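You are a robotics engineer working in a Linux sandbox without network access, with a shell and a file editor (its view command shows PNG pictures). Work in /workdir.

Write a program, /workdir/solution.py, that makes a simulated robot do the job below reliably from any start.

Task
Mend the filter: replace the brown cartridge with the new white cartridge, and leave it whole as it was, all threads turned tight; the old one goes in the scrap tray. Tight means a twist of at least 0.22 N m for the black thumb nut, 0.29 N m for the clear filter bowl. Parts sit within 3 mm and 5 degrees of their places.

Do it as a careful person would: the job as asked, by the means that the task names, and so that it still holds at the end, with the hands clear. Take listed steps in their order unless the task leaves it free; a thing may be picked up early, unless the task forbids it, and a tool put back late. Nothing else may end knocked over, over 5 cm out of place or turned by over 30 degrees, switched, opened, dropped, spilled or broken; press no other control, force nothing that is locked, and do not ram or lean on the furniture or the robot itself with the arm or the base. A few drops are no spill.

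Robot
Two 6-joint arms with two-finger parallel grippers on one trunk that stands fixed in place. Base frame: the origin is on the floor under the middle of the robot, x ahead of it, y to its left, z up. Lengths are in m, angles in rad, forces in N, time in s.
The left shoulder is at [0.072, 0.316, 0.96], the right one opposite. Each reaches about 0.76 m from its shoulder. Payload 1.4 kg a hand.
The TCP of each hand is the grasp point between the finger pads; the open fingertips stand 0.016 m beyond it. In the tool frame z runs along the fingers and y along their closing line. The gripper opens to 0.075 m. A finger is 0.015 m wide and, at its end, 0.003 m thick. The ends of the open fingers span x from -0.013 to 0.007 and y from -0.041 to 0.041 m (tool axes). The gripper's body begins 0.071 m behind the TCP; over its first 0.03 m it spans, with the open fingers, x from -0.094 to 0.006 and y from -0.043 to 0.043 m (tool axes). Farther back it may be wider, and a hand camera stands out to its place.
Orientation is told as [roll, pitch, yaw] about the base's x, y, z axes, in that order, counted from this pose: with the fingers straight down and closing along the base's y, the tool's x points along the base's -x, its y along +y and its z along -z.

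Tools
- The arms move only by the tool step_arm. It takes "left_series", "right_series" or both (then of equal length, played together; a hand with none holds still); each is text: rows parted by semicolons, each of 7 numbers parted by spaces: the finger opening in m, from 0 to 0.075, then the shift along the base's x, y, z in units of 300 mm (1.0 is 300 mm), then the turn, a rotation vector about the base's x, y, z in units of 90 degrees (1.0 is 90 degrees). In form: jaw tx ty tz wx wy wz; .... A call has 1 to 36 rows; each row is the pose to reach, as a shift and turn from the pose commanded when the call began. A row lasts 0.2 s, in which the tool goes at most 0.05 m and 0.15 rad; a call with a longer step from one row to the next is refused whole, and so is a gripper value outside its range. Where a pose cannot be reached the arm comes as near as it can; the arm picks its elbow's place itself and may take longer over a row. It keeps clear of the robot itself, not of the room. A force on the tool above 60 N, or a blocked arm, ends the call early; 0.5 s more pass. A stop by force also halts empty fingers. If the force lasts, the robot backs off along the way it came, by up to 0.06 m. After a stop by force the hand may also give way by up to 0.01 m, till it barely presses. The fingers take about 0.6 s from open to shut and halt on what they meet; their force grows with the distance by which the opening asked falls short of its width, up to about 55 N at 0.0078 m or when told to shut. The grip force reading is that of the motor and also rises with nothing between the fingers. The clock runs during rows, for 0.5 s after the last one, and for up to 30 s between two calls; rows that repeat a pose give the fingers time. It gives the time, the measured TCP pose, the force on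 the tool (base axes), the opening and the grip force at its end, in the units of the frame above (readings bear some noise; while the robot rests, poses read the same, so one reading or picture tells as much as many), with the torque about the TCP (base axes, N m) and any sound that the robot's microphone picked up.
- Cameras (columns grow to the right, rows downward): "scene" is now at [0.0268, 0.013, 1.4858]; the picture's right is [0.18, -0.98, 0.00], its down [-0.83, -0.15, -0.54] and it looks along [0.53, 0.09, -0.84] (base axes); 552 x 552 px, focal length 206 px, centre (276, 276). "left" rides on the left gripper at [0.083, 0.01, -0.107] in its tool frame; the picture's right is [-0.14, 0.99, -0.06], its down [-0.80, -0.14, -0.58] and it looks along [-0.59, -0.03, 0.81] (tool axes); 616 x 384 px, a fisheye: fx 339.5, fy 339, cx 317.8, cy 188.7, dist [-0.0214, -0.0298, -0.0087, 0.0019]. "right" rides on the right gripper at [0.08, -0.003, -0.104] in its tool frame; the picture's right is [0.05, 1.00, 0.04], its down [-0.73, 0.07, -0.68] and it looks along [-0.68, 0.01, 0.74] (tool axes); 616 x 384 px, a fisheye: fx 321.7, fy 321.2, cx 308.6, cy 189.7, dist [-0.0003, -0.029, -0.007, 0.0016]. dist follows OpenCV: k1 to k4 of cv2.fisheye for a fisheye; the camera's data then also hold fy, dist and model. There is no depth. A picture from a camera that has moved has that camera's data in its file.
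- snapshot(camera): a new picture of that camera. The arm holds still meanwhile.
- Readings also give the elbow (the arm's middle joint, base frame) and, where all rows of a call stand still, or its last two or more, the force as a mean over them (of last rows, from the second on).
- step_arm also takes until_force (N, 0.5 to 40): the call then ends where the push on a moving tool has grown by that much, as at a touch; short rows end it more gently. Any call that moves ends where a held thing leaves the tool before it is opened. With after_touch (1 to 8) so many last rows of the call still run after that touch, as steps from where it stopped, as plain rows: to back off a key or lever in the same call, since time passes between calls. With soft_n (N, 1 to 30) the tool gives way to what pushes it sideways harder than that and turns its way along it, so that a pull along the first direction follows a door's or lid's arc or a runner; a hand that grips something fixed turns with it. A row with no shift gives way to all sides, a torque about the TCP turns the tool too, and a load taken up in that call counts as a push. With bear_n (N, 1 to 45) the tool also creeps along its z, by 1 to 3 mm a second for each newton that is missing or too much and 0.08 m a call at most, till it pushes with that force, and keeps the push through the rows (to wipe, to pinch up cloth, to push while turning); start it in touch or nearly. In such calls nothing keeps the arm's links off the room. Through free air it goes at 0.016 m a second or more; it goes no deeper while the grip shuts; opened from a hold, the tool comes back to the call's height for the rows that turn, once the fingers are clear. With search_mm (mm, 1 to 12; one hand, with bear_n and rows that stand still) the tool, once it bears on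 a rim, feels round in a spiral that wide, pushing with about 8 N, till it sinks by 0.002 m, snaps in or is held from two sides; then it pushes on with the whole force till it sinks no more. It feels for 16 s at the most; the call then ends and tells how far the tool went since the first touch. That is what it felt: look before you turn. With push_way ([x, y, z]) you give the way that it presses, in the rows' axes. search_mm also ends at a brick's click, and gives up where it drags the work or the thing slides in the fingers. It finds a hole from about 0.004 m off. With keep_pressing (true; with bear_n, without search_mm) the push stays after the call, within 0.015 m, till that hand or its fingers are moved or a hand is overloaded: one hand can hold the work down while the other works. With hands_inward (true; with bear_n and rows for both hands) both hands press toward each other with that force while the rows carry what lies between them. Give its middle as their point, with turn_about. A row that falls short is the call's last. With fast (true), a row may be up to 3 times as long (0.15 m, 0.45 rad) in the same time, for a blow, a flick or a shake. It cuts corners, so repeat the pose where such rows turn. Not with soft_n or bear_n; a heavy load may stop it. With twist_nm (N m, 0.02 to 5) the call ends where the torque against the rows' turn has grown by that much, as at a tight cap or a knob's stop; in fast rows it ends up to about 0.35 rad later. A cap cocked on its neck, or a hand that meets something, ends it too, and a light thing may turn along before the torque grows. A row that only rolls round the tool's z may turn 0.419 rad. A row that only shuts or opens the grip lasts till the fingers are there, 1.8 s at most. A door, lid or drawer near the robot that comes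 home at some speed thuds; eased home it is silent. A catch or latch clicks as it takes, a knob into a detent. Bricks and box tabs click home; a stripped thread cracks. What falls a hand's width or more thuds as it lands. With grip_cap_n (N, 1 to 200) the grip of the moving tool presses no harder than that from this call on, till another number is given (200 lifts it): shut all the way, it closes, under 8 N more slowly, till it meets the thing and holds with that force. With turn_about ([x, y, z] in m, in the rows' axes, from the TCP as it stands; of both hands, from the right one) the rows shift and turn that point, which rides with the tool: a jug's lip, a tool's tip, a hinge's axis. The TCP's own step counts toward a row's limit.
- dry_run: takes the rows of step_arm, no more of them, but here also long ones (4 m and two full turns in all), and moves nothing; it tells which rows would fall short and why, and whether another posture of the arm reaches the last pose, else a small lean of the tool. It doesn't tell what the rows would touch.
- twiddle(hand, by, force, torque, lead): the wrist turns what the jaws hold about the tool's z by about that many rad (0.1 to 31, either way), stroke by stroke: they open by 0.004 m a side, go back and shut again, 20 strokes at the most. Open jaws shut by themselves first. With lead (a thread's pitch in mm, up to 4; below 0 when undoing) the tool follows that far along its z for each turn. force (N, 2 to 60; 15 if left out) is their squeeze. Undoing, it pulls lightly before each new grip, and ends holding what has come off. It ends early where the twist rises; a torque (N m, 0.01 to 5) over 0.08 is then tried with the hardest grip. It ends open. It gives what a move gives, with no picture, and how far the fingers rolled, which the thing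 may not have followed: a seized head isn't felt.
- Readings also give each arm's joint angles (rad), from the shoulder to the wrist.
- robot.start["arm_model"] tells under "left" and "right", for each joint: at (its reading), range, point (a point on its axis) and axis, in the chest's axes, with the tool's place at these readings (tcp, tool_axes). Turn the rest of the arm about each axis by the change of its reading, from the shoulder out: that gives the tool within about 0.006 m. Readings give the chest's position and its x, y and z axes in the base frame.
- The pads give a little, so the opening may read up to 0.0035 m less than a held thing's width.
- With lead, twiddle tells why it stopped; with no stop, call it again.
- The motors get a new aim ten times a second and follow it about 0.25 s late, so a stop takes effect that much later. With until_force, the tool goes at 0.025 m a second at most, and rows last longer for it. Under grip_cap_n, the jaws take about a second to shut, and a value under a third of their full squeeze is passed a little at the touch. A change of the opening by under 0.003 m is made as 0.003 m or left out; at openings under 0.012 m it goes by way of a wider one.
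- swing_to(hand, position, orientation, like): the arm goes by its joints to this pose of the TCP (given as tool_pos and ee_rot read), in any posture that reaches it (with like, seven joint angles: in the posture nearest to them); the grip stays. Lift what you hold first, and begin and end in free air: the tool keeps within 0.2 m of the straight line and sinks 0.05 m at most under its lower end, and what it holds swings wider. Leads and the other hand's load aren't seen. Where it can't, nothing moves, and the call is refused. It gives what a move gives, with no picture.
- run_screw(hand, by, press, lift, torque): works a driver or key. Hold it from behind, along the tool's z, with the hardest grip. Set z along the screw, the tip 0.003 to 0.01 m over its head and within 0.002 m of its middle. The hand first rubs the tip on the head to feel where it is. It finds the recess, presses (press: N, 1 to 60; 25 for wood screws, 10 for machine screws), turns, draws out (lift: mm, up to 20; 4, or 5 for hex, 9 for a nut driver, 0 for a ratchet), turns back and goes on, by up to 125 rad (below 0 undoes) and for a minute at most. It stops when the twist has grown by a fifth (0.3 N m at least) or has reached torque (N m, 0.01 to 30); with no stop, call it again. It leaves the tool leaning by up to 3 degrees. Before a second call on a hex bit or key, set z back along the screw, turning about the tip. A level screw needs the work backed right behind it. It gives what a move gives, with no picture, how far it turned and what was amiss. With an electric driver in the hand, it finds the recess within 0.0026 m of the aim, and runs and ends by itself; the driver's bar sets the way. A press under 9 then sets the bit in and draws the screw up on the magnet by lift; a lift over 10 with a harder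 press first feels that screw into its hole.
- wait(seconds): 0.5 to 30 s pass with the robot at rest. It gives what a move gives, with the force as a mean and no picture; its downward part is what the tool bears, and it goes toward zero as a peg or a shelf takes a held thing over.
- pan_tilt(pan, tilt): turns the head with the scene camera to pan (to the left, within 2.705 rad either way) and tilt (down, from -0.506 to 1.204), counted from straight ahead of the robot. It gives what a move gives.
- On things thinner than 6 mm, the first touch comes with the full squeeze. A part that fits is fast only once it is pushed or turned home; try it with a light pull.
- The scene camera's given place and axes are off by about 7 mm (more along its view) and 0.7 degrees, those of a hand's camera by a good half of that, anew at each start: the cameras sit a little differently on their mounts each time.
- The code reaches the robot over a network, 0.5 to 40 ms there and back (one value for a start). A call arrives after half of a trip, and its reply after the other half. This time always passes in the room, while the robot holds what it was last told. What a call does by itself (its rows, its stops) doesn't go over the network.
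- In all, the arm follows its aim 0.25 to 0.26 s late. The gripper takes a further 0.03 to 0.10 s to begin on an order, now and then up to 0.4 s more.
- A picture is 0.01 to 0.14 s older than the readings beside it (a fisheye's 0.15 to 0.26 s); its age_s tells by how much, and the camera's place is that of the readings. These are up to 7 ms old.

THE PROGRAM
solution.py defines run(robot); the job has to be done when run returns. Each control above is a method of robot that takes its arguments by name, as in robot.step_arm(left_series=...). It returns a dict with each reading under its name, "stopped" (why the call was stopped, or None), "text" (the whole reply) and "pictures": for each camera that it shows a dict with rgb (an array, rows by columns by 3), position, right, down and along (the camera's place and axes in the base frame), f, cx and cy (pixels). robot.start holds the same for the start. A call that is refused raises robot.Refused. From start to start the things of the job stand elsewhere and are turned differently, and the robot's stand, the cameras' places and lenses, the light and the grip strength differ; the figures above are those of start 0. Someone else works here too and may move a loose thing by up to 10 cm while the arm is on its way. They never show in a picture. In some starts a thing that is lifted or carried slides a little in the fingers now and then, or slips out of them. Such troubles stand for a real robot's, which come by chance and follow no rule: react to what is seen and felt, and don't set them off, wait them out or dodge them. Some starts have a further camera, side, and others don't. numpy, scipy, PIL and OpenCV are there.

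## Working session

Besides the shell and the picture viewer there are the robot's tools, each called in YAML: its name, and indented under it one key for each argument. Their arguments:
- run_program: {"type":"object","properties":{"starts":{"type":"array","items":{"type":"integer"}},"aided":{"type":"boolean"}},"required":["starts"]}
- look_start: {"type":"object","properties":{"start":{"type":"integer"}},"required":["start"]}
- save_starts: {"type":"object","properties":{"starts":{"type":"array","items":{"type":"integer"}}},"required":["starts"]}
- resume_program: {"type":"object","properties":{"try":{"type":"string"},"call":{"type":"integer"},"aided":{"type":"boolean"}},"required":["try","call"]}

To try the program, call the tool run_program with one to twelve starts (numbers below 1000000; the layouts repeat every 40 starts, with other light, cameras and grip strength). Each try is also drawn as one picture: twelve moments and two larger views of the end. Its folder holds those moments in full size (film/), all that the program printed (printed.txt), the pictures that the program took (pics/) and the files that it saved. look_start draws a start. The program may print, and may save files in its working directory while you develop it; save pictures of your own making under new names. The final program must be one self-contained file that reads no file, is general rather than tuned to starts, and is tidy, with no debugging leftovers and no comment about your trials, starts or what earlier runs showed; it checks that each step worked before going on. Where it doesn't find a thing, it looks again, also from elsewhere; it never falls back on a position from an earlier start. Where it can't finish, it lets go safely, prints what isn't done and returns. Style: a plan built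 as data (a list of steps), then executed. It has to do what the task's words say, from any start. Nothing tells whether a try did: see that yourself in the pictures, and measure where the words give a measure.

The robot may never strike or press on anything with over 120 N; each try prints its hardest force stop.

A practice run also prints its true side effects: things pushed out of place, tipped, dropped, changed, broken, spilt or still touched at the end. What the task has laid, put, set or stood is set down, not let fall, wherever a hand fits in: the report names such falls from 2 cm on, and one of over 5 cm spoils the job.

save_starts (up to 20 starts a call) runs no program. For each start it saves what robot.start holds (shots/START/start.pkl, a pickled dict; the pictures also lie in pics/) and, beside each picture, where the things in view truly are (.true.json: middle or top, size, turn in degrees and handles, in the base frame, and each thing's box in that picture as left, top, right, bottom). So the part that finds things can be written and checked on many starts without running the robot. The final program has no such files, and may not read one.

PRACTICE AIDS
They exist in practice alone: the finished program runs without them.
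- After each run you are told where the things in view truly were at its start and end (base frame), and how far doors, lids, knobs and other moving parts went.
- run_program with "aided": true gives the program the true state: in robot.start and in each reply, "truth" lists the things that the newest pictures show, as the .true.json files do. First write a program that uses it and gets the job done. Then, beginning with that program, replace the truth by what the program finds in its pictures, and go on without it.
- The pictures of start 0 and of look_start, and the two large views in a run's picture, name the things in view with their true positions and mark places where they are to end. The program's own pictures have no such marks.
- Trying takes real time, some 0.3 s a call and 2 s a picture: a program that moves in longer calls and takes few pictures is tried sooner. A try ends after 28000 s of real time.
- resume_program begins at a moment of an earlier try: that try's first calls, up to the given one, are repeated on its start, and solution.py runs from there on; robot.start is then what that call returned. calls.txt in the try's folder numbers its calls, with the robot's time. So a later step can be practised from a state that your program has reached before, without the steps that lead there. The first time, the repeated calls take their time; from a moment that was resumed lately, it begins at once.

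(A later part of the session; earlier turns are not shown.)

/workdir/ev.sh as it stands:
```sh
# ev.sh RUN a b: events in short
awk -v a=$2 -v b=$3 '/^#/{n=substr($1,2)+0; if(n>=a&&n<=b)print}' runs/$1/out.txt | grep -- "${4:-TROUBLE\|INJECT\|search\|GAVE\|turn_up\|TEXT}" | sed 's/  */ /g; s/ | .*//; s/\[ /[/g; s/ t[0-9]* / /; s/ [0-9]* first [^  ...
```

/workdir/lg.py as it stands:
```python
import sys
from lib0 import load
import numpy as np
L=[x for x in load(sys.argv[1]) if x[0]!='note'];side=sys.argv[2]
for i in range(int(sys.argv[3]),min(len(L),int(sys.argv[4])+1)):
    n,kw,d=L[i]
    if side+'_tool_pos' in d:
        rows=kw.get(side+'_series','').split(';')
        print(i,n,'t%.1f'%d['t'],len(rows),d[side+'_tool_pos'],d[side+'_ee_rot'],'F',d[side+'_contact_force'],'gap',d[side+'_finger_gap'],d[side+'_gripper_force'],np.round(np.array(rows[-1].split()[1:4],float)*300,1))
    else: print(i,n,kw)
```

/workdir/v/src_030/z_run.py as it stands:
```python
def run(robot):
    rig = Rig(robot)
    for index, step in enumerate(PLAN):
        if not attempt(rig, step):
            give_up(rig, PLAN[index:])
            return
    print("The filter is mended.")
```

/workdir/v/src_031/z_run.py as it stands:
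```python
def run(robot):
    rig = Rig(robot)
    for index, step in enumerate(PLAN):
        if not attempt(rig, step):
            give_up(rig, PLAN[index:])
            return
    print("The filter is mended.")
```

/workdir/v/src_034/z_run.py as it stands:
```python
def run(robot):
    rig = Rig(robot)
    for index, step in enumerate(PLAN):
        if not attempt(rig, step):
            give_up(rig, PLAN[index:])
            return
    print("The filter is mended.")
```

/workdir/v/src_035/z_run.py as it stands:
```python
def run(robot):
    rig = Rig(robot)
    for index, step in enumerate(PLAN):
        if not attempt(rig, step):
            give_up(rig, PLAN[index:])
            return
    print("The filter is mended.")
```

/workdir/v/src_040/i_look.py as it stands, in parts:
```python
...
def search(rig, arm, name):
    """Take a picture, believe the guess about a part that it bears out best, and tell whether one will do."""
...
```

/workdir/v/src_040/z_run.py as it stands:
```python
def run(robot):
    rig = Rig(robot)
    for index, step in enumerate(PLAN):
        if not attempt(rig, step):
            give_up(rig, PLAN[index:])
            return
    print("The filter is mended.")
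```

run_program:
  starts: [84,92,93,94,95,96,97,98,99,100,101,102]
  aided: true

```text
start 84: the program ran to its end; ended at 962 s after 428 calls; force stops 0; side effects: none; picture: runs/041_start84/film.png
truly, at the start (base frame, m): brass filter head middle [0.536, 0.267, 0.791], turned -118.0 degrees; white cartridge middle [0.57, -0.282, 0.773], turned 60.0 degrees; black thumb nut middle [0.536, 0.267, 0.843], turned -160.0 degrees; clear filter bowl middle [0.536, 0.267, 0.817], turned 46.0 degrees; brown cartridge middle [0.536, 0.267, 0.807], turned -118.0 degrees; scrap tray top [0.516, 0.068, 0.74], turned -73.0 degrees; scrap tray middle [0.516, 0.068, 0.749], turned -73.0 degrees; hall door middle [-0.128, 0.678, 1.001], turned to 0.0 degrees (shut 0.0, open 100.0); filter parts tray middle [0.577, -0.208, 0.743], turned -71.0 degrees
truly, at the end (base frame, m): brass filter head middle [0.535, 0.267, 0.791], turned -118.0 degrees; white cartridge middle [0.534, 0.267, 0.807], turned 168.0 degrees; black thumb nut middle [0.535, 0.267, 0.842], turned 10.0 degrees; clear filter bowl middle [0.535, 0.267, 0.816], turned -40.0 degrees; brown cartridge middle [0.515, 0.066, 0.768], turned -145.0 degrees; scrap tray top [0.516, 0.068, 0.74], turned -73.0 degrees
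truly, parts that move: hall door turns from 0 (shut) to 100 (open) degrees: 0 at the start, 0 to 0 on the way, 0 at the end

start 92: the program ran to its end; ended at 997 s after 417 calls; force stops 0; side effects: none; picture: runs/041_start92/film.png
truly, at the start (base frame, m): brass filter head middle [0.486, 0.33, 0.803], turned -111.0 degrees; white cartridge middle [0.551, -0.162, 0.784], turned -98.0 degrees; black thumb nut middle [0.486, 0.33, 0.854], turned -8.0 degrees; clear filter bowl middle [0.486, 0.33, 0.827], turned -111.0 degrees; brown cartridge middle [0.486, 0.33, 0.819], turned -111.0 degrees; scrap tray top [0.493, 0.13, 0.752], turned -96.0 degrees; scrap tray middle [0.493, 0.13, 0.76], turned -96.0 degrees; hall door middle [-0.162, 0.681, 1.013], turned to 0.0 degrees (shut 0.0, open 100.0)
truly, at the end (base frame, m): brass filter head middle [0.489, 0.33, 0.803], turned -112.0 degrees; white cartridge middle [0.489, 0.33, 0.819], turned -14.0 degrees; black thumb nut middle [0.489, 0.33, 0.854], turned -30.0 degrees; clear filter bowl middle [0.489, 0.33, 0.827], turned -37.0 degrees; brown cartridge middle [0.491, 0.125, 0.78], turned -177.0 degrees; scrap tray top [0.493, 0.13, 0.752], turned -96.0 degrees
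truly, parts that move: hall door turns from 0 (shut) to 100 (open) degrees: 0 at the start, 0 to 0 on the way, 0 at the end

start 93: the program ran to its end; ended at 846 s after 351 calls; force stops 0; side effects: none; picture: runs/041_start93/film.png
truly, at the start (base frame, m): brass filter head middle [0.365, 0.255, 0.791], turned -91.0 degrees; white cartridge middle [0.456, -0.282, 0.771], turned 114.0 degrees; black thumb nut middle [0.365, 0.255, 0.847], turned 73.0 degrees; clear filter bowl middle [0.365, 0.255, 0.818], turned 75.0 degrees; brown cartridge middle [0.365, 0.255, 0.808], turned -91.0 degrees; scrap tray top [0.409, 0.07, 0.736], turned -88.0 degrees; scrap tray middle [0.409, 0.07, 0.743], turned -88.0 degrees; filter leaflet middle [0.646, 0.198, 0.862], turned -86.0 degrees; filter parts tray middle [0.543, -0.202, 0.739], turned -107.0 degrees
truly, at the end (base frame, m): brass filter head middle [0.368, 0.256, 0.791], turned -92.0 degrees; white cartridge middle [0.368, 0.256, 0.808], turned 88.0 degrees; black thumb nut middle [0.368, 0.256, 0.845], turned -17.0 degrees; clear filter bowl middle [0.368, 0.256, 0.817], turned -79.0 degrees; brown cartridge middle [0.407, 0.068, 0.766], turned -77.0 degrees; scrap tray top [0.409, 0.07, 0.736], turned -88.0 degrees; grey spacer middle [0.735, 0.353, 1.439], turned -87.0 degrees

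start 94: the program ran to its end; ended at 988 s after 422 calls; force stops 0; side effects: none; picture: runs/041_start94/film.png
truly, at the start (base frame, m): brass filter head middle [0.515, 0.188, 0.79], turned -96.0 degrees; white cartridge middle [0.531, -0.343, 0.772], turned -25.0 degrees; black thumb nut middle [0.515, 0.188, 0.841], turned -96.0 degrees; clear filter bowl middle [0.515, 0.188, 0.817], turned 171.0 degrees; brown cartridge middle [0.515, 0.188, 0.806], turned -96.0 degrees; scrap tray top [0.524, 0.008, 0.739], turned -92.0 degrees; scrap tray middle [0.524, 0.008, 0.748], turned -92.0 degrees
truly, at the end (base frame, m): brass filter head middle [0.513, 0.19, 0.79], turned -95.0 degrees; white cartridge middle [0.512, 0.19, 0.806], turned -52.0 degrees; black thumb nut middle [0.513, 0.19, 0.841], turned 75.0 degrees; clear filter bowl middle [0.513, 0.19, 0.815], turned -54.0 degrees; brown cartridge middle [0.523, 0.01, 0.767], turned -42.0 degrees; scrap tray top [0.524, 0.008, 0.739], turned -92.0 degrees

start 95: the program ran to its end; ended at 924 s after 392 calls; force stops 0; side effects: none; picture: runs/041_start95/film.png
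truly, at the start (base frame, m): brass filter head middle [0.423, 0.315, 0.798], turned -74.0 degrees; white cartridge middle [0.613, -0.159, 0.779], turned -149.0 degrees; black thumb nut middle [0.423, 0.315, 0.85], turned -29.0 degrees; clear filter bowl middle [0.423, 0.315, 0.822], turned -74.0 degrees; brown cartridge middle [0.423, 0.315, 0.814], turned -74.0 degrees; scrap tray top [0.566, 0.138, 0.746], turned 25.0 degrees; scrap tray middle [0.566, 0.138, 0.754], turned 25.0 degrees; filter leaflet middle [0.739, 0.378, 0.869], turned -76.0 degrees
truly, at the end (base frame, m): brass filter head middle [0.425, 0.313, 0.798], turned -74.0 degrees; white cartridge middle [0.425, 0.313, 0.814], turned -122.0 degrees; black thumb nut middle [0.425, 0.313, 0.849], turned -45.0 degrees; clear filter bowl middle [0.425, 0.313, 0.822], turned 43.0 degrees; brown cartridge middle [0.562, 0.137, 0.774], turned -62.0 degrees; scrap tray top [0.566, 0.138, 0.746], turned 25.0 degrees

start 96: the program ran to its end; ended at 874 s after 364 calls; force stops 0; side effects: none; picture: runs/041_start96/film.png
truly, at the start (base frame, m): brass filter head middle [0.439, 0.227, 0.8], turned -78.0 degrees; white cartridge middle [0.499, -0.213, 0.78], turned 161.0 degrees; black thumb nut middle [0.439, 0.227, 0.854], turned 1.0 degrees; clear filter bowl middle [0.439, 0.227, 0.827], turned 61.0 degrees; brown cartridge middle [0.439, 0.227, 0.816], turned -78.0 degrees; scrap tray top [0.497, 0.072, 0.745], turned -73.0 degrees; scrap tray middle [0.497, 0.072, 0.754], turned -73.0 degrees; filter leaflet middle [0.654, 0.265, 0.873], turned -76.0 degrees; filter parts tray middle [0.579, -0.174, 0.748], turned -87.0 degrees
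truly, at the end (base frame, m): brass filter head middle [0.441, 0.225, 0.8], turned -79.0 degrees; white cartridge middle [0.441, 0.225, 0.816], turned 79.0 degrees; black thumb nut middle [0.441, 0.225, 0.854], turned 63.0 degrees; clear filter bowl middle [0.441, 0.225, 0.826], turned 10.0 degrees; brown cartridge middle [0.497, 0.069, 0.775], turned -113.0 degrees; scrap tray top [0.497, 0.072, 0.745], turned -73.0 degrees; grey spacer middle [0.677, 0.414, 1.449], turned -77.0 degrees

start 97: the program ran to its end; ended at 1015 s after 430 calls; force stops 0; side effects: none; picture: runs/041_start97/film.png
truly, at the start (base frame, m): brass filter head middle [0.451, 0.34, 0.801], turned -93.0 degrees; white cartridge middle [0.549, -0.186, 0.782], turned 165.0 degrees; black thumb nut middle [0.451, 0.34, 0.856], turned -125.0 degrees; clear filter bowl middle [0.451, 0.34, 0.828], turned 66.0 degrees; brown cartridge middle [0.451, 0.34, 0.818], turned -93.0 degrees; scrap tray top [0.414, 0.138, 0.747], turned -88.0 degrees; filter parts tray middle [0.593, -0.091, 0.75], turned -86.0 degrees
truly, at the end (base frame, m): brass filter head middle [0.453, 0.34, 0.801], turned -93.0 degrees; white cartridge middle [0.453, 0.34, 0.818], turned -117.0 degrees; black thumb nut middle [0.453, 0.34, 0.855], turned 101.0 degrees; clear filter bowl middle [0.453, 0.34, 0.827], turned 33.0 degrees; brown cartridge middle [0.412, 0.133, 0.776], turned 169.0 degrees; scrap tray top [0.414, 0.138, 0.747], turned -88.0 degrees

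start 98: the program ran to its end; ended at 978 s after 421 calls; force stops 0; side effects: none; picture: runs/041_start98/film.png
truly, at the start (base frame, m): brass filter head middle [0.483, 0.246, 0.804], turned -109.0 degrees; white cartridge middle [0.435, -0.378, 0.784], turned 135.0 degrees; black thumb nut middle [0.483, 0.246, 0.86], turned -138.0 degrees; clear filter bowl middle [0.483, 0.246, 0.83], turned -109.0 degrees; brown cartridge middle [0.483, 0.246, 0.821], turned -109.0 degrees; scrap tray top [0.453, -0.022, 0.75], turned 64.0 degrees; scrap tray middle [0.453, -0.022, 0.758], turned 64.0 degrees; filter parts tray middle [0.555, -0.297, 0.753], turned -98.0 degrees
truly, at the end (base frame, m): brass filter head middle [0.485, 0.241, 0.804], turned -109.0 degrees; white cartridge middle [0.484, 0.242, 0.821], turned 73.0 degrees; black thumb nut middle [0.485, 0.241, 0.857], turned -66.0 degrees; clear filter bowl middle [0.485, 0.241, 0.83], turned 39.0 degrees; brown cartridge middle [0.454, -0.025, 0.779], turned -32.0 degrees; scrap tray top [0.453, -0.022, 0.75], turned 64.0 degrees; grey spacer middle [0.723, -0.39, 1.457], turned -103.0 degrees

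start 99: the program ran to its end; ended at 1089 s after 458 calls; force stops 0; side effects: none; picture: runs/041_start99/film.png
truly, at the start (base frame, m): brass filter head middle [0.473, 0.206, 0.795], turned -173.0 degrees; white cartridge middle [0.56, -0.275, 0.775], turned 13.0 degrees; black thumb nut middle [0.473, 0.206, 0.85], turned -2.0 degrees; clear filter bowl middle [0.473, 0.206, 0.823], turned 13.0 degrees; brown cartridge middle [0.473, 0.206, 0.812], turned -173.0 degrees; scrap tray top [0.502, 0.024, 0.741], turned -105.0 degrees; scrap tray middle [0.502, 0.024, 0.749], turned -105.0 degrees
truly, at the end (base frame, m): brass filter head middle [0.473, 0.206, 0.795], turned -173.0 degrees; white cartridge middle [0.472, 0.205, 0.812], turned 71.0 degrees; black thumb nut middle [0.473, 0.206, 0.849], turned -120.0 degrees; clear filter bowl middle [0.473, 0.206, 0.821], turned -126.0 degrees; brown cartridge middle [0.498, 0.025, 0.771], turned 156.0 degrees; scrap tray top [0.502, 0.024, 0.741], turned -105.0 degrees

start 100: the program ran to its end; ended at 1113 s after 454 calls; force stops 0; side effects: none; picture: runs/041_start100/film.png
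truly, at the start (base frame, m): brass filter head middle [0.483, 0.281, 0.79], turned -135.0 degrees; white cartridge middle [0.424, -0.242, 0.773], turned -62.0 degrees; black thumb nut middle [0.483, 0.281, 0.841], turned -135.0 degrees; clear filter bowl middle [0.483, 0.281, 0.815], turned -135.0 degrees; brown cartridge middle [0.483, 0.281, 0.806], turned -135.0 degrees; scrap tray top [0.496, 0.049, 0.74], turned -83.0 degrees; scrap tray middle [0.496, 0.049, 0.749], turned -83.0 degrees; filter parts tray middle [0.512, -0.211, 0.743], turned -88.0 degrees
truly, at the end (base frame, m): brass filter head middle [0.483, 0.281, 0.79], turned -135.0 degrees; white cartridge middle [0.482, 0.281, 0.806], turned -2.0 degrees; black thumb nut middle [0.483, 0.281, 0.841], turned -73.0 degrees; clear filter bowl middle [0.483, 0.281, 0.815], turned -1.0 degrees; brown cartridge middle [0.503, 0.047, 0.768], turned 74.0 degrees; scrap tray top [0.496, 0.049, 0.74], turned -83.0 degrees

start 101: the program ran to its end; ended at 995 s after 444 calls; force stops 0; side effects: none; picture: runs/041_start101/film.png
truly, at the start (base frame, m): brass filter head middle [0.433, 0.367, 0.794], turned -25.0 degrees; white cartridge middle [0.521, -0.101, 0.775], turned -9.0 degrees; black thumb nut middle [0.433, 0.367, 0.847], turned 175.0 degrees; clear filter bowl middle [0.433, 0.367, 0.82], turned 33.0 degrees; brown cartridge middle [0.433, 0.367, 0.81], turned -25.0 degrees; scrap tray top [0.483, 0.228, 0.742], turned -65.0 degrees; scrap tray middle [0.483, 0.228, 0.751], turned -65.0 degrees; filter parts tray middle [0.579, -0.017, 0.745], turned -86.0 degrees
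truly, at the end (base frame, m): brass filter head middle [0.433, 0.368, 0.794], turned -24.0 degrees; white cartridge middle [0.432, 0.368, 0.81], turned 25.0 degrees; black thumb nut middle [0.433, 0.368, 0.846], turned 134.0 degrees; clear filter bowl middle [0.433, 0.368, 0.819], turned 130.0 degrees; brown cartridge middle [0.484, 0.228, 0.77], turned -59.0 degrees; scrap tray top [0.483, 0.228, 0.742], turned -65.0 degrees

start 102: the program ran to its end; ended at 833 s after 354 calls; force stops 0; side effects: none; picture: runs/041_start102/film.png
truly, at the start (base frame, m): brass filter head middle [0.519, 0.135, 0.796], turned -120.0 degrees; white cartridge middle [0.5, -0.348, 0.777], turned -173.0 degrees; black thumb nut middle [0.519, 0.135, 0.848], turned 11.0 degrees; clear filter bowl middle [0.519, 0.135, 0.821], turned -120.0 degrees; brown cartridge middle [0.519, 0.135, 0.812], turned -120.0 degrees; scrap tray top [0.5, -0.027, 0.744], turned -165.0 degrees; scrap tray middle [0.5, -0.027, 0.753], turned -165.0 degrees
truly, at the end (base frame, m): brass filter head middle [0.517, 0.137, 0.796], turned -120.0 degrees; white cartridge middle [0.517, 0.137, 0.812], turned 72.0 degrees; black thumb nut middle [0.517, 0.137, 0.847], turned -60.0 degrees; clear filter bowl middle [0.517, 0.137, 0.821], turned -56.0 degrees; brown cartridge middle [0.506, -0.026, 0.773], turned -82.0 degrees; scrap tray top [0.5, -0.027, 0.744], turned -165.0 degrees
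```

```bash
cd /workdir; python build.py src/z_run.py; cp -r src v/src_041; ./tb.sh runs/041* | grep -v "row 1 (row 1"; ./ev.sh 041_start84 17 60 "look\|TROUBLE" 200
```

```text
== runs/041_start100 real time 2914
#206 t537 ('the white cartridge has moved') seen_grip<straddle<take<take_for_fitting<fit_cartridge
#316 t835   TEXT stopped in row 18 (left hand): the held thing left the tool
#317 t836 ('stopped in row 18 (left hand): the held thing left the tool
#328 t864   TEXT stopped in row 17 (left hand): the held thing left the tool
#329 t865 ('stopped in row 17 (left hand): the held thing left the tool
#338 t882   TEXT stopped in row 13 (left hand): the held thing left the tool
#339 t882 ('stopped in row 13 (left hand): the held thing left the tool
== runs/041_start101 real time 2791
== runs/041_start102 real time 2364
== runs/041_start84 real time 2663
#24 t45   TEXT stopped in row 12 (left hand): the held thing left the tool
#25 t46 ('stopped in row 12 (left hand): the held thing left the tool
== runs/041_start92 real time 2777
== runs/041_start93 real time 2273
== runs/041_start94 real time 2633
#217 t508 ('the white cartridge is not where it should be') check<seen_grip<straddle<take<take_for_fitting<fit_cartridge
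== runs/041_start95 real time 2372
#293 t697 ('the bowl has moved') seen_grip<straddle<take<take_for_fitting<start_thread<screw_on
== runs/041_start96 real time 2437
== runs/041_start97 real time 2818
#167 t394 ('the white cartridge has moved') seen_grip<straddle<take<shift_part<fitting_arm<fit_cartridge
#261 t545 ('the thumb nut has not caught its thread') start_thread<screw_on
== runs/041_start98 real time 2598
#342 t795 ('the bowl has not caught its thread') start_thread<screw_on
== runs/041_start99 real time 2763
#210 t472   TEXT stopped in row 5 (left hand): the held thing left the tool
#211 t473 ('stopped in row 5 (left hand): the held thing left the tool
#265 t571 ('the thumb nut is not where it should be') check<seen_grip<straddle<take<take_for_fitting<start_thread<screw_on
#17 look l head 0.62/583 [0.2 -0.4 -0.3] old[-0.0 -0.1] nut[103.6] bowl[34.6] || head [0.536, 0.267, 0.791] y-118 t0
#20 look l head 0.63/689 [0.1 -0.0 -0.3] old[0.0 -0.1] nut[103.6] bowl[34.7] || head [0.536, 0.267, 0.791] y-118 t0
#23 look l head 0.60/672 [-0.0 0.5 -0.1] old[0.1 -0.1] nut[103.6] bowl[34.7] hand [-11.8 -0.2 -100.6 -1.4 147.7] head [0.0 0.0 0.0 1.8 5.6] || head [0.533, 0.268, 0.805] y-118 t1
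#25 ('stopped in row 12 (left hand): the held thing left the tool; the commanded pose is now the measured one') send<play<follow<travel<bring_over<shift_part<move_filter<bring_filter
#33 look l head 0.57/561 [0.8 1.6 -0.1] old[0.0 -0.1] nut[103.6] bowl[34.7] || head [0.495, 0.26, 0.791] y-152 t0
#35 look l head 0.56/674 [0.4 0.1 0.4] old[-0.0 -0.1] nut[103.6] bowl[34.7] || head [0.495, 0.26, 0.791] y-152 t0
#38 look l head 0.58/652 [0.0 -0.2 0.0] old[-0.0 -0.1] nut[103.5] bowl[34.8] hand [3.0 -0.1 -100.2 -0.6 2.2] head [0.0 0.0 0.0 -2.3 0.1] || head [0.496, 0.26, 0.81] y-152 t0
#40 look l head 0.60/652 [0.0 -0.0 0.0] old[-0.0 -0.1] nut[103.5] bowl[34.8] hand [3.0 -0.1 -100.2 -0.7 3.3] head [0.0 0.0 0.0 -2.2 8.7] || head [0.438, 0.23, 0.807] y158 t0
#49 look l head 0.59/552 [-0.1 0.5 -1.2] old[-0.0 -0.1] nut[103.5] bowl[34.8] || head [0.437, 0.232, 0.791] y159 t0
#51 look l head 0.60/445 [-0.9 0.1 -0.6] old[-0.1 -0.1] nut[103.5] bowl[34.8] || head [0.437, 0.232, 0.791] y159 t0
#53 look l head 0.61/426 [0.2 0.6 0.6] old[-0.1 -0.1] nut[103.5] bowl[34.8] || head [0.437, 0.232, 0.791] y159 t0
#55 look l head 0.68/430 [-0.0 -0.3 0.4] old[-0.1 -0.2] nut[103.5] bowl[34.8] || head [0.437, 0.232, 0.791] y159 t0
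#58 look r head 0.76/396 [-5.1 -1.1 5.0] old[-0.1 -0.2] nut[103.5] bowl[34.8] || head [0.437, 0.232, 0.791] y159 t0
#60 look r head 0.73/404 [-2.1 -1.7 -3.3] old[-0.1 -0.2] nut[103.5] bowl[34.8] || head [0.437, 0.232, 0.791] y159 t0
```

```bash
cd /workdir && awk '/^#/{n=substr($1,2)+0; if(n>=285&&n<=372)print}' runs/041_start100/out.txt | sed 's/  */ /g' | cut -c1-190; python lg.py runs/041_start100 left 308 345 | grep -v snapshot | cut -c1-170
```

```text
#285 t688 stroke nut 1.57>0.20 jaw 20.0 gap 24.8 rise 1.9 lag6 -12 Tz 0.07 gf 16.6 off [-2.6 -0.7] R [-0.0 -0.1 -0.0 -0.5 0.4 -0.1] [23.8]
#286 t694 stroke nut 1.57>0.20 jaw 20.0 gap 25.5 rise 0.3 lag6 -13 Tz 0.05 gf 16.3 off [-3.0 -0.7] R [ 0.0 0.1 -0.0 0.2 -0.1 0.0] [23.8]
#287 t694 look l head 0.69/424 [0.1 0.1 0.1] new[-0.7 -0.1] nut[109.8] || head [0.435, 0.212, 0.79] y158 t0 | new [0.435, 0.212, 0.806] y-69 t0 | nut [0.435, 0.212, 0.847] y-170 t0
#288 t701 stroke nut 1.57>0.20 jaw 20.0 gap 25.0 rise 1.4 lag6 -16 Tz 0.09 gf 16.2 off [-2.3 -0.4] R [-0.1 0.1 -0.1 0.2 0.7 0.5] [23.8]
#289 t706 stroke nut 1.57>0.20 jaw 20.0 gap 25.0 rise 1.2 lag6 -16 Tz 0.07 gf 16.4 off [-2.4 -0.6] R [ 0.0 0.0 0.0 0.1 -0.0 -0.0] [23.8]
#290 t712 stroke nut 1.57>0.20 jaw 20.0 gap 25.3 rise 1.0 lag6 -12 Tz 0.09 gf 16.9 off [-3.0 -0.6] R [-0.0 -0.0 0.0 -0.3 0.2 -0.1] [23.8]
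#291 t718 stroke nut 1.57>0.20 jaw 20.0 gap 24.8 rise 0.5 lag6 -16 Tz 0.10 gf 16.7 off [-2.7 -0.5] R [ 0.1 0.1 0.1 0.2 -0.0 -0.1] [23.8]
#292 t718 look l head 0.71/430 [0.4 0.2 0.0] new[-0.7 -0.1] nut[108.9] || head [0.435, 0.212, 0.79] y158 t0 | new [0.434, 0.213, 0.806] y-69 t0 | nut [0.435, 0.212, 0.846] y-121 t0
#293 t724 stroke nut 1.57>0.20 jaw 20.0 gap 25.5 rise 1.2 lag6 -13 Tz 0.10 gf 16.4 off [-2.6 -0.5] R [-0.1 -0.0 -0.1 -0.4 0.3 0.5] [23.8]
#294 t730 stroke nut 1.57>0.20 jaw 20.0 gap 24.8 rise 0.9 lag6 -5 Tz 0.06 gf 16.5 off [-1.9 -0.5] R [ 0.0 0.0 0.0 0.2 0.1 -0.2] [23.8]
#295 t735 stroke nut 1.57>0.20 jaw 20.0 gap 25.0 rise 0.7 lag6 -15 Tz 0.09 gf 16.7 off [-4.1 -0.9] R [-0.0 -0.1 -0.1 -0.3 0.2 -0.1] [23.8]
#296 t741 stroke nut 1.57>0.20 jaw 20.0 gap 25.0 rise 1.1 lag6 -14 Tz 0.09 gf 16.7 off [-2.8 -0.6] R [-0.0 -0.1 0.1 -0.5 0.3 -0.1] [23.8]
#297 t741 look l head 0.71/427 [0.6 0.1 0.1] new[-0.6 -0.1] nut[108.0] || head [0.434, 0.213, 0.79] y158 t0 | new [0.434, 0.213, 0.806] y-69 t0 | nut [0.434, 0.213, 0.845] y-68 t0
#298 t747 stroke nut 1.57>0.20 jaw 20.0 gap 25.0 rise 1.6 lag6 -15 Tz 0.07 gf 16.6 off [-1.6 -0.5] R [-0.0 -0.0 -0.0 -0.0 0.0 -0.1] [23.8]
#299 t753 stroke nut 1.57>0.20 jaw 20.0 gap 25.3 rise 1.2 lag6 -15 Tz 0.09 gf 17.0 off [-2.5 -0.5] R [-0.0 -0.0 -0.0 -0.0 0.0 -0.1] [23.8]
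#300 t758 stroke nut 1.57>0.20 jaw 20.0 gap 24.8 rise 2.0 lag6 -14 Tz 0.09 gf 16.6 off [-1.8 -0.5] R [ 0.0 -0.0 -0.0 0.1 0.1 -0.2] [23.8]
#301 t764 stroke nut 1.57>0.20 jaw 20.0 gap 25.5 rise 0.3 lag6 -16 Tz 0.09 gf 16.7 off [-1.9 -0.6] R [-0.0 -0.0 -0.0 -0.0 0.0 -0.1] [23.8]
#302 t764 look l head 0.72/429 [ 0.0 -0.1 0.1] new[-0.6 -0.1] nut[107.0] || head [0.434, 0.213, 0.79] y158 t0 | new [0.433, 0.213, 0.806] y-69 t0 | nut [0.434, 0.213, 0.844] y-19 t0
#303 t770 stroke nut 1.57>0.20 jaw 20.0 gap 24.8 rise 1.1 lag6 -17 Tz 0.08 gf 16.6 off [-2.1 -0.3] R [ 0.0 0.3 0.2 0.9 0.3 -0.0] [23.8]
#304 t776 stroke nut 1.57>0.20 jaw 20.0 gap 25.3 rise 0.6 lag6 -12 Tz 0.10 gf 16.1 off [-2.4 -0.4] R [-0.1 -0.2 -0.1 -0.3 0.2 0.0] [23.8]
#305 t782 stroke nut 1.57>0.20 jaw 20.0 gap 25.0 rise 1.7 lag6 -10 Tz 0.10 gf 16.2 off [-2.9 -0.4] R [ 0.0 0.0 0.0 0.1 -0.0 -0.0] [23.8]
#306 t787 stroke nut 1.57>0.20 jaw 20.0 gap 25.0 rise 0.4 lag6 -16 Tz 0.05 gf 16.3 off [-2.7 -0.3] R [-0.1 0.1 -0.0 0.4 0.8 0.5] [23.8]
#307 t787 look l head 0.70/423 [-0.3 0.5 0.1] new[-0.6 -0.1] nut[106.0] || head [0.434, 0.213, 0.79] y158 t0 | new [0.433, 0.213, 0.806] y-69 t0 | nut [0.434, 0.213, 0.843] y32 t0
#308 t793 stroke nut 1.57>0.20 jaw 20.0 gap 25.3 rise 1.2 lag6 -11 Tz 0.10 gf 17.2 off [-3.4 -0.7] R [ 0.0 0.1 0.0 0.4 -0.1 -0.0] [23.8]
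#309 t799 stroke nut 1.57>0.20 jaw 20.0 gap 24.8 rise 0.8 lag6 -14 Tz 0.08 gf 16.8 off [-2.6 -0.8] R [ 0.0 0.0 -0.1 0.4 -0.2 0.0] [23.8]
#310 t804 stroke nut 1.57>0.20 jaw 20.0 gap 25.3 rise 0.9 lag6 -18 Tz 0.08 gf 16.0 off [-2.9 -0.7] R [-0.1 0.1 -0.0 0.6 0.7 0.0] [23.8]
#311 t810 stroke nut 1.57>0.20 jaw 20.0 gap 25.0 rise 1.1 lag6 -14 Tz 0.07 gf 16.7 off [-3.7 -0.4] R [ 0.0 0.0 0.0 0.0 -0.0 -0.0] [23.8]
#312 t810 look l head 0.69/422 [0.1 0.4 0.1] new[-0.6 -0.1] nut[104.9] || head [0.434, 0.213, 0.79] y158 t0 | new [0.433, 0.214, 0.806] y-69 t0 | nut [0.434, 0.213, 0.842] y81 t0
#313 t816 stroke nut 1.57>0.20 jaw 20.0 gap 25.0 rise 1.0 lag6 -14 Tz 0.06 gf 16.7 off [-2.3 -0.7] R [-0.0 0.1 0.0 0.0 0.1 0.5] [23.8]
#314 t822 stroke nut 1.57>0.20 jaw 20.0 gap 25.3 rise 0.8 lag6 -16 Tz 0.09 gf 16.2 off [-3.2 -0.5] R [ 0.0 0.0 0.0 0.1 -0.0 -0.0] [23.8]
#315 t828 stroke nut 1.57>0.20 jaw 20.0 gap 25.0 rise 1.9 lag6 -29 Tz 0.20 gf 17.9 off [-4.3 -1.0] R [ 0.1 0.2 0.2 1.8 -0.1 -1.0] [23.8]
#316 t835 TEXT stopped in row 18 (left hand): the held thing left the tool; the commanded pose is now the measured one ['stopped in row 18 (left hand): the held thing left the tool; the comm
#317 t836 TROUBLE Trouble('stopped in row 18 (left hand): the held thing left the tool; the commanded pose is now the measured one') send<play<stroke<<lambda><run_down<screw_on || head [0.43
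#321 t841 take_stock -> None
#323 t844 look l head 0.68/365 [-0.6 -1.0 -0.5] new[-0.6 -0.1] nut[103.8] || head [0.434, 0.214, 0.79] y158 t0 | new [0.433, 0.214, 0.806] y-69 t0 | nut [0.434, 0.214, 0.841] y-131 t0
#325 t846 look l head 0.60/363 [ 0.3 -0.3 -0.2] new[-0.5 -0.1] nut[103.6] || head [0.434, 0.214, 0.79] y158 t0 | new [0.433, 0.214, 0.806] y-69 t0 | nut [0.434, 0.214, 0.841] y-131 t0
#326 t851 stroke nut 1.57>0.33 jaw 20.0 gap 25.0 rise 2.6 lag6 -37 Tz 0.25 gf 18.9 off [ 2.4 -0.9] R [-0.0 0.1 0.0 0.7 0.4 -0.5] [23.8]
#326 t851 twist 0.17 lag6 -37 Tz 0.25 yaw 0.362 Ryaw 2.762
#327 t857 stroke nut 1.57>0.33 jaw 20.0 gap 24.8 rise 0.5 lag6 -33 Tz 0.21 gf 15.6 off [-6.5 -3.6] R [-0.1 0.1 -0.1 2.8 1.3 -2.4] [23.8]
#328 t864 TEXT stopped in row 17 (left hand): the held thing left the tool; the commanded pose is now the measured one ['stopped in row 17 (left hand): the held thing left the tool; the comm
#329 t865 TROUBLE Trouble('stopped in row 17 (left hand): the held thing left the tool; the commanded pose is now the measured one') send<play<stroke<<lambda><run_down<screw_on || head [0.43
#333 t870 take_stock -> None
#335 t873 look l head 0.70/359 [ 0.1 -1.3 -0.3] new[-0.5 -0.1] nut[102.9] || head [0.433, 0.214, 0.79] y158 t0 | new [0.433, 0.214, 0.806] y-69 t0 | nut [0.433, 0.214, 0.841] y-134 t0
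#337 t875 look l head 0.63/381 [ 0.8 -0.5 -0.4] new[-0.5 -0.1] nut[102.8] || head [0.433, 0.214, 0.79] y158 t0 | new [0.433, 0.214, 0.806] y-69 t0 | nut [0.433, 0.214, 0.841] y-134 t0
#338 t882 TEXT stopped in row 13 (left hand): the held thing left the tool; the commanded pose is now the measured one ['stopped in row 13 (left hand): the held thing left the tool; the comm
#339 t882 TROUBLE Trouble('stopped in row 13 (left hand): the held thing left the tool; the commanded pose is now the measured one') send<play<stroke<<lambda><run_down<screw_on || head [0.43
#343 t887 take_stock -> None
#345 t891 look l head 0.70/360 [-0.1 -1.2 -0.4] new[-0.5 -0.1] nut[102.7] || head [0.433, 0.214, 0.79] y158 t0 | new [0.432, 0.214, 0.806] y-69 t0 | nut [0.433, 0.214, 0.841] y-135 t0
#347 t893 look l head 0.63/369 [-0.0 -0.8 -0.6] new[-0.5 -0.2] nut[102.6] || head [0.433, 0.214, 0.79] y158 t0 | new [0.432, 0.214, 0.806] y-69 t0 | nut [0.433, 0.214, 0.841] y-135 t0
#348 t898 stroke nut 1.57>0.45 jaw 20.0 gap 24.8 rise -0.1 lag6 -47 Tz 0.32 gf 16.8 off [ 2.0 -0.5] R [-0.1 0.1 0.0 1.4 0.9 -1.3] [23.8]
#348 t898 twist 0.24 lag6 -47 Tz 0.32 yaw 0.494 Ryaw 2.753
#351 t900 look l head 0.68/503 [-0.4 -1.6 -0.4] new[-0.4 -0.2] nut[102.7] || head [0.433, 0.214, 0.79] y158 t0 | new [0.432, 0.214, 0.806] y-69 t0 | nut [0.433, 0.214, 0.841] y-135 t0
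#351 t900 look l nut 0.63/75 [-0.0 -0.1 -0.2] || nut [0.433, 0.214, 0.841] y-135 t0
#352 t900 look r head 0.50/494 0.51/496 [ 2.9 -0.3 0.8] new[-0.4 -0.2] nut[102.7] || head [0.433, 0.214, 0.79] y158 t0 | new [0.432, 0.214, 0.806] y-69 t0 | nut [0.433, 0.214, 0.841] y-135 t
#352 t900 look r nut 0.17/58 0.70/54 [1.1 0.0 0.0] || nut [0.433, 0.214, 0.841] y-135 t0
#353 t905 stroke nut 1.57>1.54 jaw 200.0 gap 24.3 rise -0.1 lag6 -14 Tz 0.07 gf 55.8 off [ 0.0 -0.3] R [ 0.0 -0.1 -0.2 -1.2 -0.2 0.8] [23.8]
#354 t906 twist 0.50 lag6 -60 Tz 0.58 yaw 1.471 Ryaw 2.756
#355 t908 twist 0.52 lag6 -60 Tz 0.62 yaw 1.446 Ryaw 2.754
#356 t909 twist 0.55 lag6 -62 Tz 0.65 yaw 1.424 Ryaw 2.753
#361 t913 look l head 0.71/334 [-0.5 -0.2 -0.5] new[-0.4 -0.2] nut[102.4] || head [0.433, 0.214, 0.79] y157 t0 | new [0.432, 0.214, 0.806] y-70 t0 | nut [0.433, 0.214, 0.841] y-141 t0
#361 t913 look l nut 0.61/59 [-0.0 -0.1 0.1] || nut [0.433, 0.214, 0.841] y-141 t0
#362 t913 look r head 0.51/495 0.52/496 [-0.3 0.5 -0.0] new[-0.4 -0.2] nut[102.7] || head [0.433, 0.214, 0.79] y157 t0 | new [0.432, 0.214, 0.806] y-70 t0 | nut [0.433, 0.214, 0.841] y-141 t
#362 t913 look r nut 0.21/60 0.72/53 [ 0.9 -0.0 -0.0] || nut [0.433, 0.214, 0.841] y-141 t0
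#362 t913 STEP 11 screw the bowl on tight real 2391 cpu 66 size 0.960 table 0.7365
#362 t913 choose_grip bowl -> [0.3825 0. ]
#364 t920 look l bowl 0.68/171 [ 0.7 -3.2 -0.3] || bowl [0.399, 0.436, 0.783] y-46 t0
#366 t922 look l bowl 0.65/206 [-0.3 0.4 0.2] || bowl [0.399, 0.436, 0.783] y-46 t0
308 step_arm t793.2 18 [0.4259, 0.2118, 0.8571] [-0.005, 0.033, 0.124] F [-9.3, 2.5, 0.3] gap 0.0253 17.2 [ 0.1  0.6 -0.3]
309 step_arm t799.0 18 [0.4265, 0.2115, 0.8564] [-0.004, 0.028, 0.127] F [-8.9, 2.9, 0.7] gap 0.0248 16.8 [-0.   0.  -0.2]
310 step_arm t804.5 18 [0.4262, 0.2115, 0.8561] [-0.002, 0.031, 0.132] F [-9.2, 2.7, 0.3] gap 0.0253 16.0 [-0.   0.  -0.3]
311 step_arm t810.4 18 [0.4256, 0.212, 0.856] [-0.005, 0.03, 0.128] F [-8.5, 2.4, -0.4] gap 0.025 16.7 [-0.   0.  -0.3]
313 step_arm t816.5 18 [0.4267, 0.212, 0.8557] [-0.007, 0.028, 0.129] F [-10.3, 3.1, 0.5] gap 0.025 16.7 [-0.2  0.4 -0.3]
314 step_arm t822.3 18 [0.4256, 0.2122, 0.8552] [-0.007, 0.029, 0.131] F [-9.0, 1.8, -0.5] gap 0.0253 16.2 [-0.   0.  -0.3]
315 step_arm t828.1 18 [0.4246, 0.2116, 0.856] [-0.004, 0.035, 0.143] F [-9.6, 1.5, -0.6] gap 0.025 17.9 [-0.   0.  -0.3]
316 step_arm t834.8 18 [0.4126, 0.2091, 0.8607] [-0.012, 0.089, 0.117] F [-0.5, 0.2, 2.1] gap 0.0 42.9 [-0.   0.  -0.2]
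317 swing_to t835.6 1 [0.412, 0.2089, 0.8607] [-0.012, 0.091, 0.117] F [-2.6, 0.9, -1.3] gap 0.0 43.2 []
318 wait t837.1 1 [0.4119, 0.2089, 0.8607] [-0.012, 0.091, 0.117] F [-1.6, -0.2, -0.4] gap 0.0 42.9 []
319 step_arm t837.8 1 [0.4117, 0.2084, 0.8608] [-0.012, 0.092, 0.115] F [-0.8, 0.9, -0.2] gap 0.0 42.9 [-0.5 -0.6  1.1]
320 step_arm t838.8 1 [0.4117, 0.2087, 0.8608] [-0.012, 0.092, 0.115] F [-2.9, -0.1, -1.0] gap 0.036 0.0 [0. 0. 0.]
321 step_arm t840.7 7 [0.415, 0.2112, 0.9131] [-0.012, 0.094, 0.124] F [-1.5, -2.1, -3.6] gap 0.036 0.1 [ 6.3  4.  62.1]
322 step_arm t844.3 15 [0.4302, 0.2076, 0.9047] [0.023, 0.005, 1.496] F [8.2, -1.8, 0.7] gap 0.044 0.1 [ 11.7  -0.5 -14. ]
324 step_arm t846.5 7 [0.4284, 0.2091, 0.8527] [0.026, 0.007, 1.499] F [1.3, -0.9, 3.3] gap 0.044 0.1 [ -5.1   0.2 -66. ]
326 step_arm t851.3 13 [0.4297, 0.2123, 0.8565] [0.005, 0.016, 0.284] F [-6.6, 1.7, 2.1] gap 0.025 18.9 [ 2.1 -0.7  3.6]
327 step_arm t857.4 17 [0.4207, 0.2093, 0.8543] [0.002, 0.049, 0.276] F [-9.6, 0.2, -0.3] gap 0.0248 15.6 [-0.8  0.2 -0.4]
328 step_arm t863.9 17 [0.4108, 0.208, 0.8592] [0.003, 0.089, 0.25] F [0.9, -0.1, 1.1] gap 0.0 15.2 [-0.   0.  -0.2]
329 swing_to t864.6 1 [0.4103, 0.208, 0.8595] [0.004, 0.09, 0.249] F [0.0, -0.4, 0.2] gap 0.0 14.8 []
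330 wait t866.1 1 [0.4102, 0.2079, 0.8593] [0.004, 0.09, 0.249] F [-0.3, -0.1, -0.5] gap 0.0 15.4 []
331 step_arm t866.9 1 [0.4101, 0.2079, 0.8593] [0.004, 0.09, 0.249] F [0.6, -0.3, -0.2] gap 0.0 15.5 [-0.3 -0.3  1.6]
332 step_arm t867.8 1 [0.4104, 0.2078, 0.8593] [0.003, 0.089, 0.249] F [2.7, 0.5, 0.3] gap 0.036 0.1 [0. 0. 0.]
333 step_arm t869.7 7 [0.4126, 0.2086, 0.9113] [0.005, 0.091, 0.251] F [-2.2, 0.7, -4.3] gap 0.036 0.1 [ 5.9  2.3 62. ]
334 step_arm t873.1 14 [0.4279, 0.2097, 0.9045] [0.018, 0.005, 1.496] F [8.5, -1.9, 1.0] gap 0.044 0.1 [ 12.6   3.1 -13. ]
336 step_arm t875.4 7 [0.4287, 0.2075, 0.8539] [0.031, 0.005, 1.498] F [-0.2, 0.4, 2.1] gap 0.044 0.0 [ -3.9  -4.3 -65.7]
338 step_arm t881.5 13 [0.4108, 0.2072, 0.8592] [0.007, 0.084, 0.305] F [-0.1, -0.6, -0.4] gap 0.0 10.2 [1.8 1.9 3.2]
339 swing_to t882.2 1 [0.4103, 0.2072, 0.8594] [0.007, 0.086, 0.305] F [-0.3, 0.4, -0.5] gap 0.0 10.0 []
340 wait t883.7 1 [0.4102, 0.2072, 0.8593] [0.007, 0.086, 0.305] F [0.4, -0.2, 0.6] gap 0.0 10.0 []
341 step_arm t884.5 1 [0.4101, 0.2072, 0.8594] [0.009, 0.087, 0.305] F [-0.5, -0.3, -0.5] gap 0.0 10.2 [-0.3 -0.5  1.4]
342 step_arm t885.4 1 [0.4103, 0.207, 0.8594] [0.007, 0.085, 0.304] F [3.9, -1.6, -0.6] gap 0.036 0.0 [0. 0. 0.]
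343 step_arm t887.3 7 [0.4144, 0.2087, 0.9104] [0.009, 0.086, 0.309] F [2.5, -0.8, -2.1] gap 0.036 0.0 [ 6.   4.6 61.4]
344 step_arm t890.8 14 [0.4282, 0.2081, 0.9031] [0.023, 0.005, 1.499] F [7.6, -2.0, 0.4] gap 0.044 0.0 [ 12.6   1.3 -13.4]
```

```bash
cd /workdir && cat > q6.py <<'EOF'
import re,glob,numpy as np
for name,jaw in (('nut','20.0'),('bowl','12.0')):
    run=[];print(name)
    for f in sorted(glob.glob('runs/03[4-9]*/out.txt')+glob.glob('runs/041*/out.txt')):
        T=[];h=None
        for l in open(f):
            m=re.search(name+r'\[ *([\d.]+)\]',l)
            if m and 'look' in l: h=float(m[1])
            m=re.search(r'stroke %s +(\S+)>(\S+) jaw %s .*lag6 +(\S+) Tz +(\S+)'%(name,jaw),l)
            if m and float(m[1])>float(m[2]):
                a,b=-float(m[3])/100,float(m[4]);T.append((min(a-np.clip(a,-.115,.115),b-np.clip(b,-.08,.08),key=abs),h))
            elif 'TROUBLE' in l and 'run_down' in l and T and (name=='nut')==('tightened' not in l and not seen): T.append((9,h))
            if 'STEP 0' in l: seen=False
            if 'STEP 11' in l: seen=True
        if len(T)>8:
            t=np.array([x[0] for x in T]);k=int(np.argmax(t>0.1)) if (t>0.1).any() else len(t)
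            print(f[5:-8],len(t),'run max %.2f'%t[:max(k,1)].max(),'then',np.round(t[k:],2).tolist(),'h',T[min(k,len(t)-1)][1])
EOF
python q6.py
```

```text
nut
034_start13 23 run max 0.07 then [0.2, 0.26] h 103.5
034_start15 22 run max 0.03 then [0.23] h 103.6
034_start16 17 run max 0.03 then [0.27] h 102.7
034_start17 23 run max 0.04 then [0.36] h 103.0
034_start18 27 run max 0.05 then [0.2, 0.33] h 103.5
034_start19 23 run max 0.03 then [0.29] h 102.8
034_start20 28 run max 0.03 then [0.32] h 105.3
034_start22 21 run max 0.01 then [0.24] h 102.3
034_start37 43 run max 0.04 then [0.12, 0.14, 0.19, 0.16, 0.14, 0.17, 0.13, 0.18, 0.17, 0.1, 0.18] h 102.8
035_start24 27 run max 0.06 then [0.35] h 104.7
035_start25 21 run max 0.07 then [0.33] h 102.9
035_start26 30 run max 0.06 then [0.34] h 104.0
035_start27 47 run max 0.05 then [0.11, 0.14, 0.2, 0.16, 0.11, 0.12, 0.13, 0.15, 0.15, 0.21] h 103.9
035_start28 34 run max 0.08 then [0.18, 0.2] h 102.4
035_start29 25 run max 0.06 then [0.36] h 102.4
035_start30 26 run max 0.03 then [0.35] h 103.6
035_start32 26 run max 0.07 then [0.52] h 103.3
035_start33 23 run max 0.04 then [0.24] h 103.4
035_start34 24 run max 0.06 then [0.12, 0.18, 0.25] h 103.2
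035_start35 30 run max 0.05 then [0.13, 0.34] h 102.9
035_start36 21 run max 0.05 then [0.26] h 102.9
038_start1 33 run max 0.05 then [0.25] h 104.1
038_start11 24 run max 0.03 then [0.19, 0.26] h 103.2
038_start23 34 run max 0.03 then [0.12, 0.17, 0.14, 0.12, 0.13, 0.14, 0.16, 0.17, 0.12, 0.18, 0.19, 0.17, 0.1, 0.12, 0.21] h 103.7
038_start5 30 run max 0.03 then [0.29] h 103.9
038_start6 24 run max 0.03 then [0.2, 0.23] h 104.9
038_start8 23 run max 0.04 then [0.23] h 103.4
038_start9 38 run max 0.04 then [9.0, 0.06, 0.09, 0.06, 0.1, 0.14, 0.2, 9.0, 9.0, 0.22] h 103.7
039_start1 52 run max 0.04 then [9.0, 0.0, 0.03, 0.04, 0.0, 0.0, 0.01, 0.02, 0.01, 0.0, 0.04, 0.0, 0.0, 0.0, 0.0, 0.04, 0.08, 0.15, 0.16, 0.15, 0.09, 0.11, 0.17, 0.19, 0.17, 0.06, 0.09, 0.07, 0.2, 0.1, 0.19, 0.21] h 107.9
039_start10 40 run max 0.07 then [0.15, 0.09, 0.12, 0.14, 0.15, 0.17, 0.17, 0.15, 0.16, 0.13, 0.22] h 103.4
039_start14 34 run max 0.10 then [0.13, 0.01, 0.12, 9.0, 0.26] h 100.9
039_start4 26 run max 0.05 then [0.32] h 103.1
041_start100 37 run max 0.02 then [0.12, 9.0, 0.17, 0.13, 9.0, 9.0, 0.24] h 104.9
041_start101 26 run max 0.05 then [0.22] h 104.2
041_start102 21 run max 0.02 then [0.21] h 102.9
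041_start84 25 run max 0.05 then [0.33] h 103.1
041_start92 33 run max 0.05 then [0.32] h 103.2
041_start93 24 run max 0.06 then [0.17, 0.31] h 103.8
041_start94 26 run max 0.05 then [0.22] h 103.9
041_start95 21 run max 0.04 then [0.3] h 103.1
041_start96 26 run max 0.03 then [0.12, 0.18, 0.16, 0.15, 0.19, 0.2, 0.14, 0.18, 0.22] h 102.6
041_start97 43 run max 0.04 then [0.14, 0.13, 0.13, 0.12, 0.19, 0.18, 0.16, 0.19, 0.18, 0.2, 0.19, 0.2, 0.18, 0.16, 0.19, 0.18, 0.21] h 103.5
041_start98 26 run max 0.03 then [0.36] h 103.1
041_start99 26 run max 0.04 then [0.24] h 104.8
bowl
034_start13 9 run max 0.09 then [0.53] h 35.0
034_start15 11 run max 0.03 then [0.34] h 36.7
034_start16 11 run max 0.06 then [0.38] h 36.3
034_start17 11 run max 0.07 then [0.7] h 34.9
034_start18 13 run max 0.07 then [0.37] h 36.0
034_start19 14 run max 0.05 then [0.5] h 35.6
034_start20 13 run max 0.04 then [0.5] h 35.2
034_start37 20 run max 0.03 then [0.15, 0.15, 0.15, 0.17, 0.12, 0.15] h 36.2
035_start24 13 run max 0.06 then [0.34] h 35.4
035_start25 9 run max 0.04 then [0.84] h 35.2
035_start26 15 run max 0.08 then [0.61] h 36.9
035_start27 18 run max 0.07 then [0.29] h 35.5
035_start28 20 run max 0.05 then [0.23] h 35.2
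035_start29 13 run max 0.04 then [0.58] h 33.3
035_start30 13 run max 0.04 then [0.69] h 33.4
035_start32 12 run max 0.06 then [0.23] h 35.7
035_start33 10 run max 0.05 then [0.33] h 35.5
035_start34 10 run max 0.05 then [0.33] h 35.2
035_start35 14 run max 0.07 then [0.44] h 35.2
035_start36 10 run max 0.05 then [0.58] h 35.3
038_start1 11 run max 0.10 then [0.29] h 36.8
038_start23 9 run max 0.05 then [0.38] h 35.4
038_start5 11 run max 0.07 then [0.38] h 37.8
038_start6 11 run max 0.02 then [0.37] h 37.1
038_start8 14 run max 0.06 then [0.17, 0.51] h 34.4
038_start9 12 run max 0.05 then [0.35] h 36.6
039_start1 11 run max 0.06 then [0.26] h 36.9
039_start10 11 run max 0.06 then [0.25] h 37.2
039_start14 11 run max 0.03 then [0.15, 0.3] h 35.8
039_start4 11 run max 0.06 then [0.26] h 36.3
041_start100 14 run max 0.06 then [0.36] h 37.0
041_start101 14 run max 0.05 then [0.31] h 36.1
041_start84 11 run max 0.06 then [0.26] h 36.5
041_start92 16 run max 0.07 then [0.33] h 37.0
041_start93 9 run max 0.08 then [0.38] h 34.3
041_start94 11 run max 0.05 then [0.61] h 36.5
041_start95 12 run max 0.06 then [0.32] h 36.6
041_start96 10 run max 0.08 then [0.39] h 34.0
041_start97 13 run max 0.06 then [0.46] h 34.8
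041_start98 14 run max 0.06 then [0.48] h 35.7
041_start99 16 run max 0.06 then [0.33] h 38.2
```

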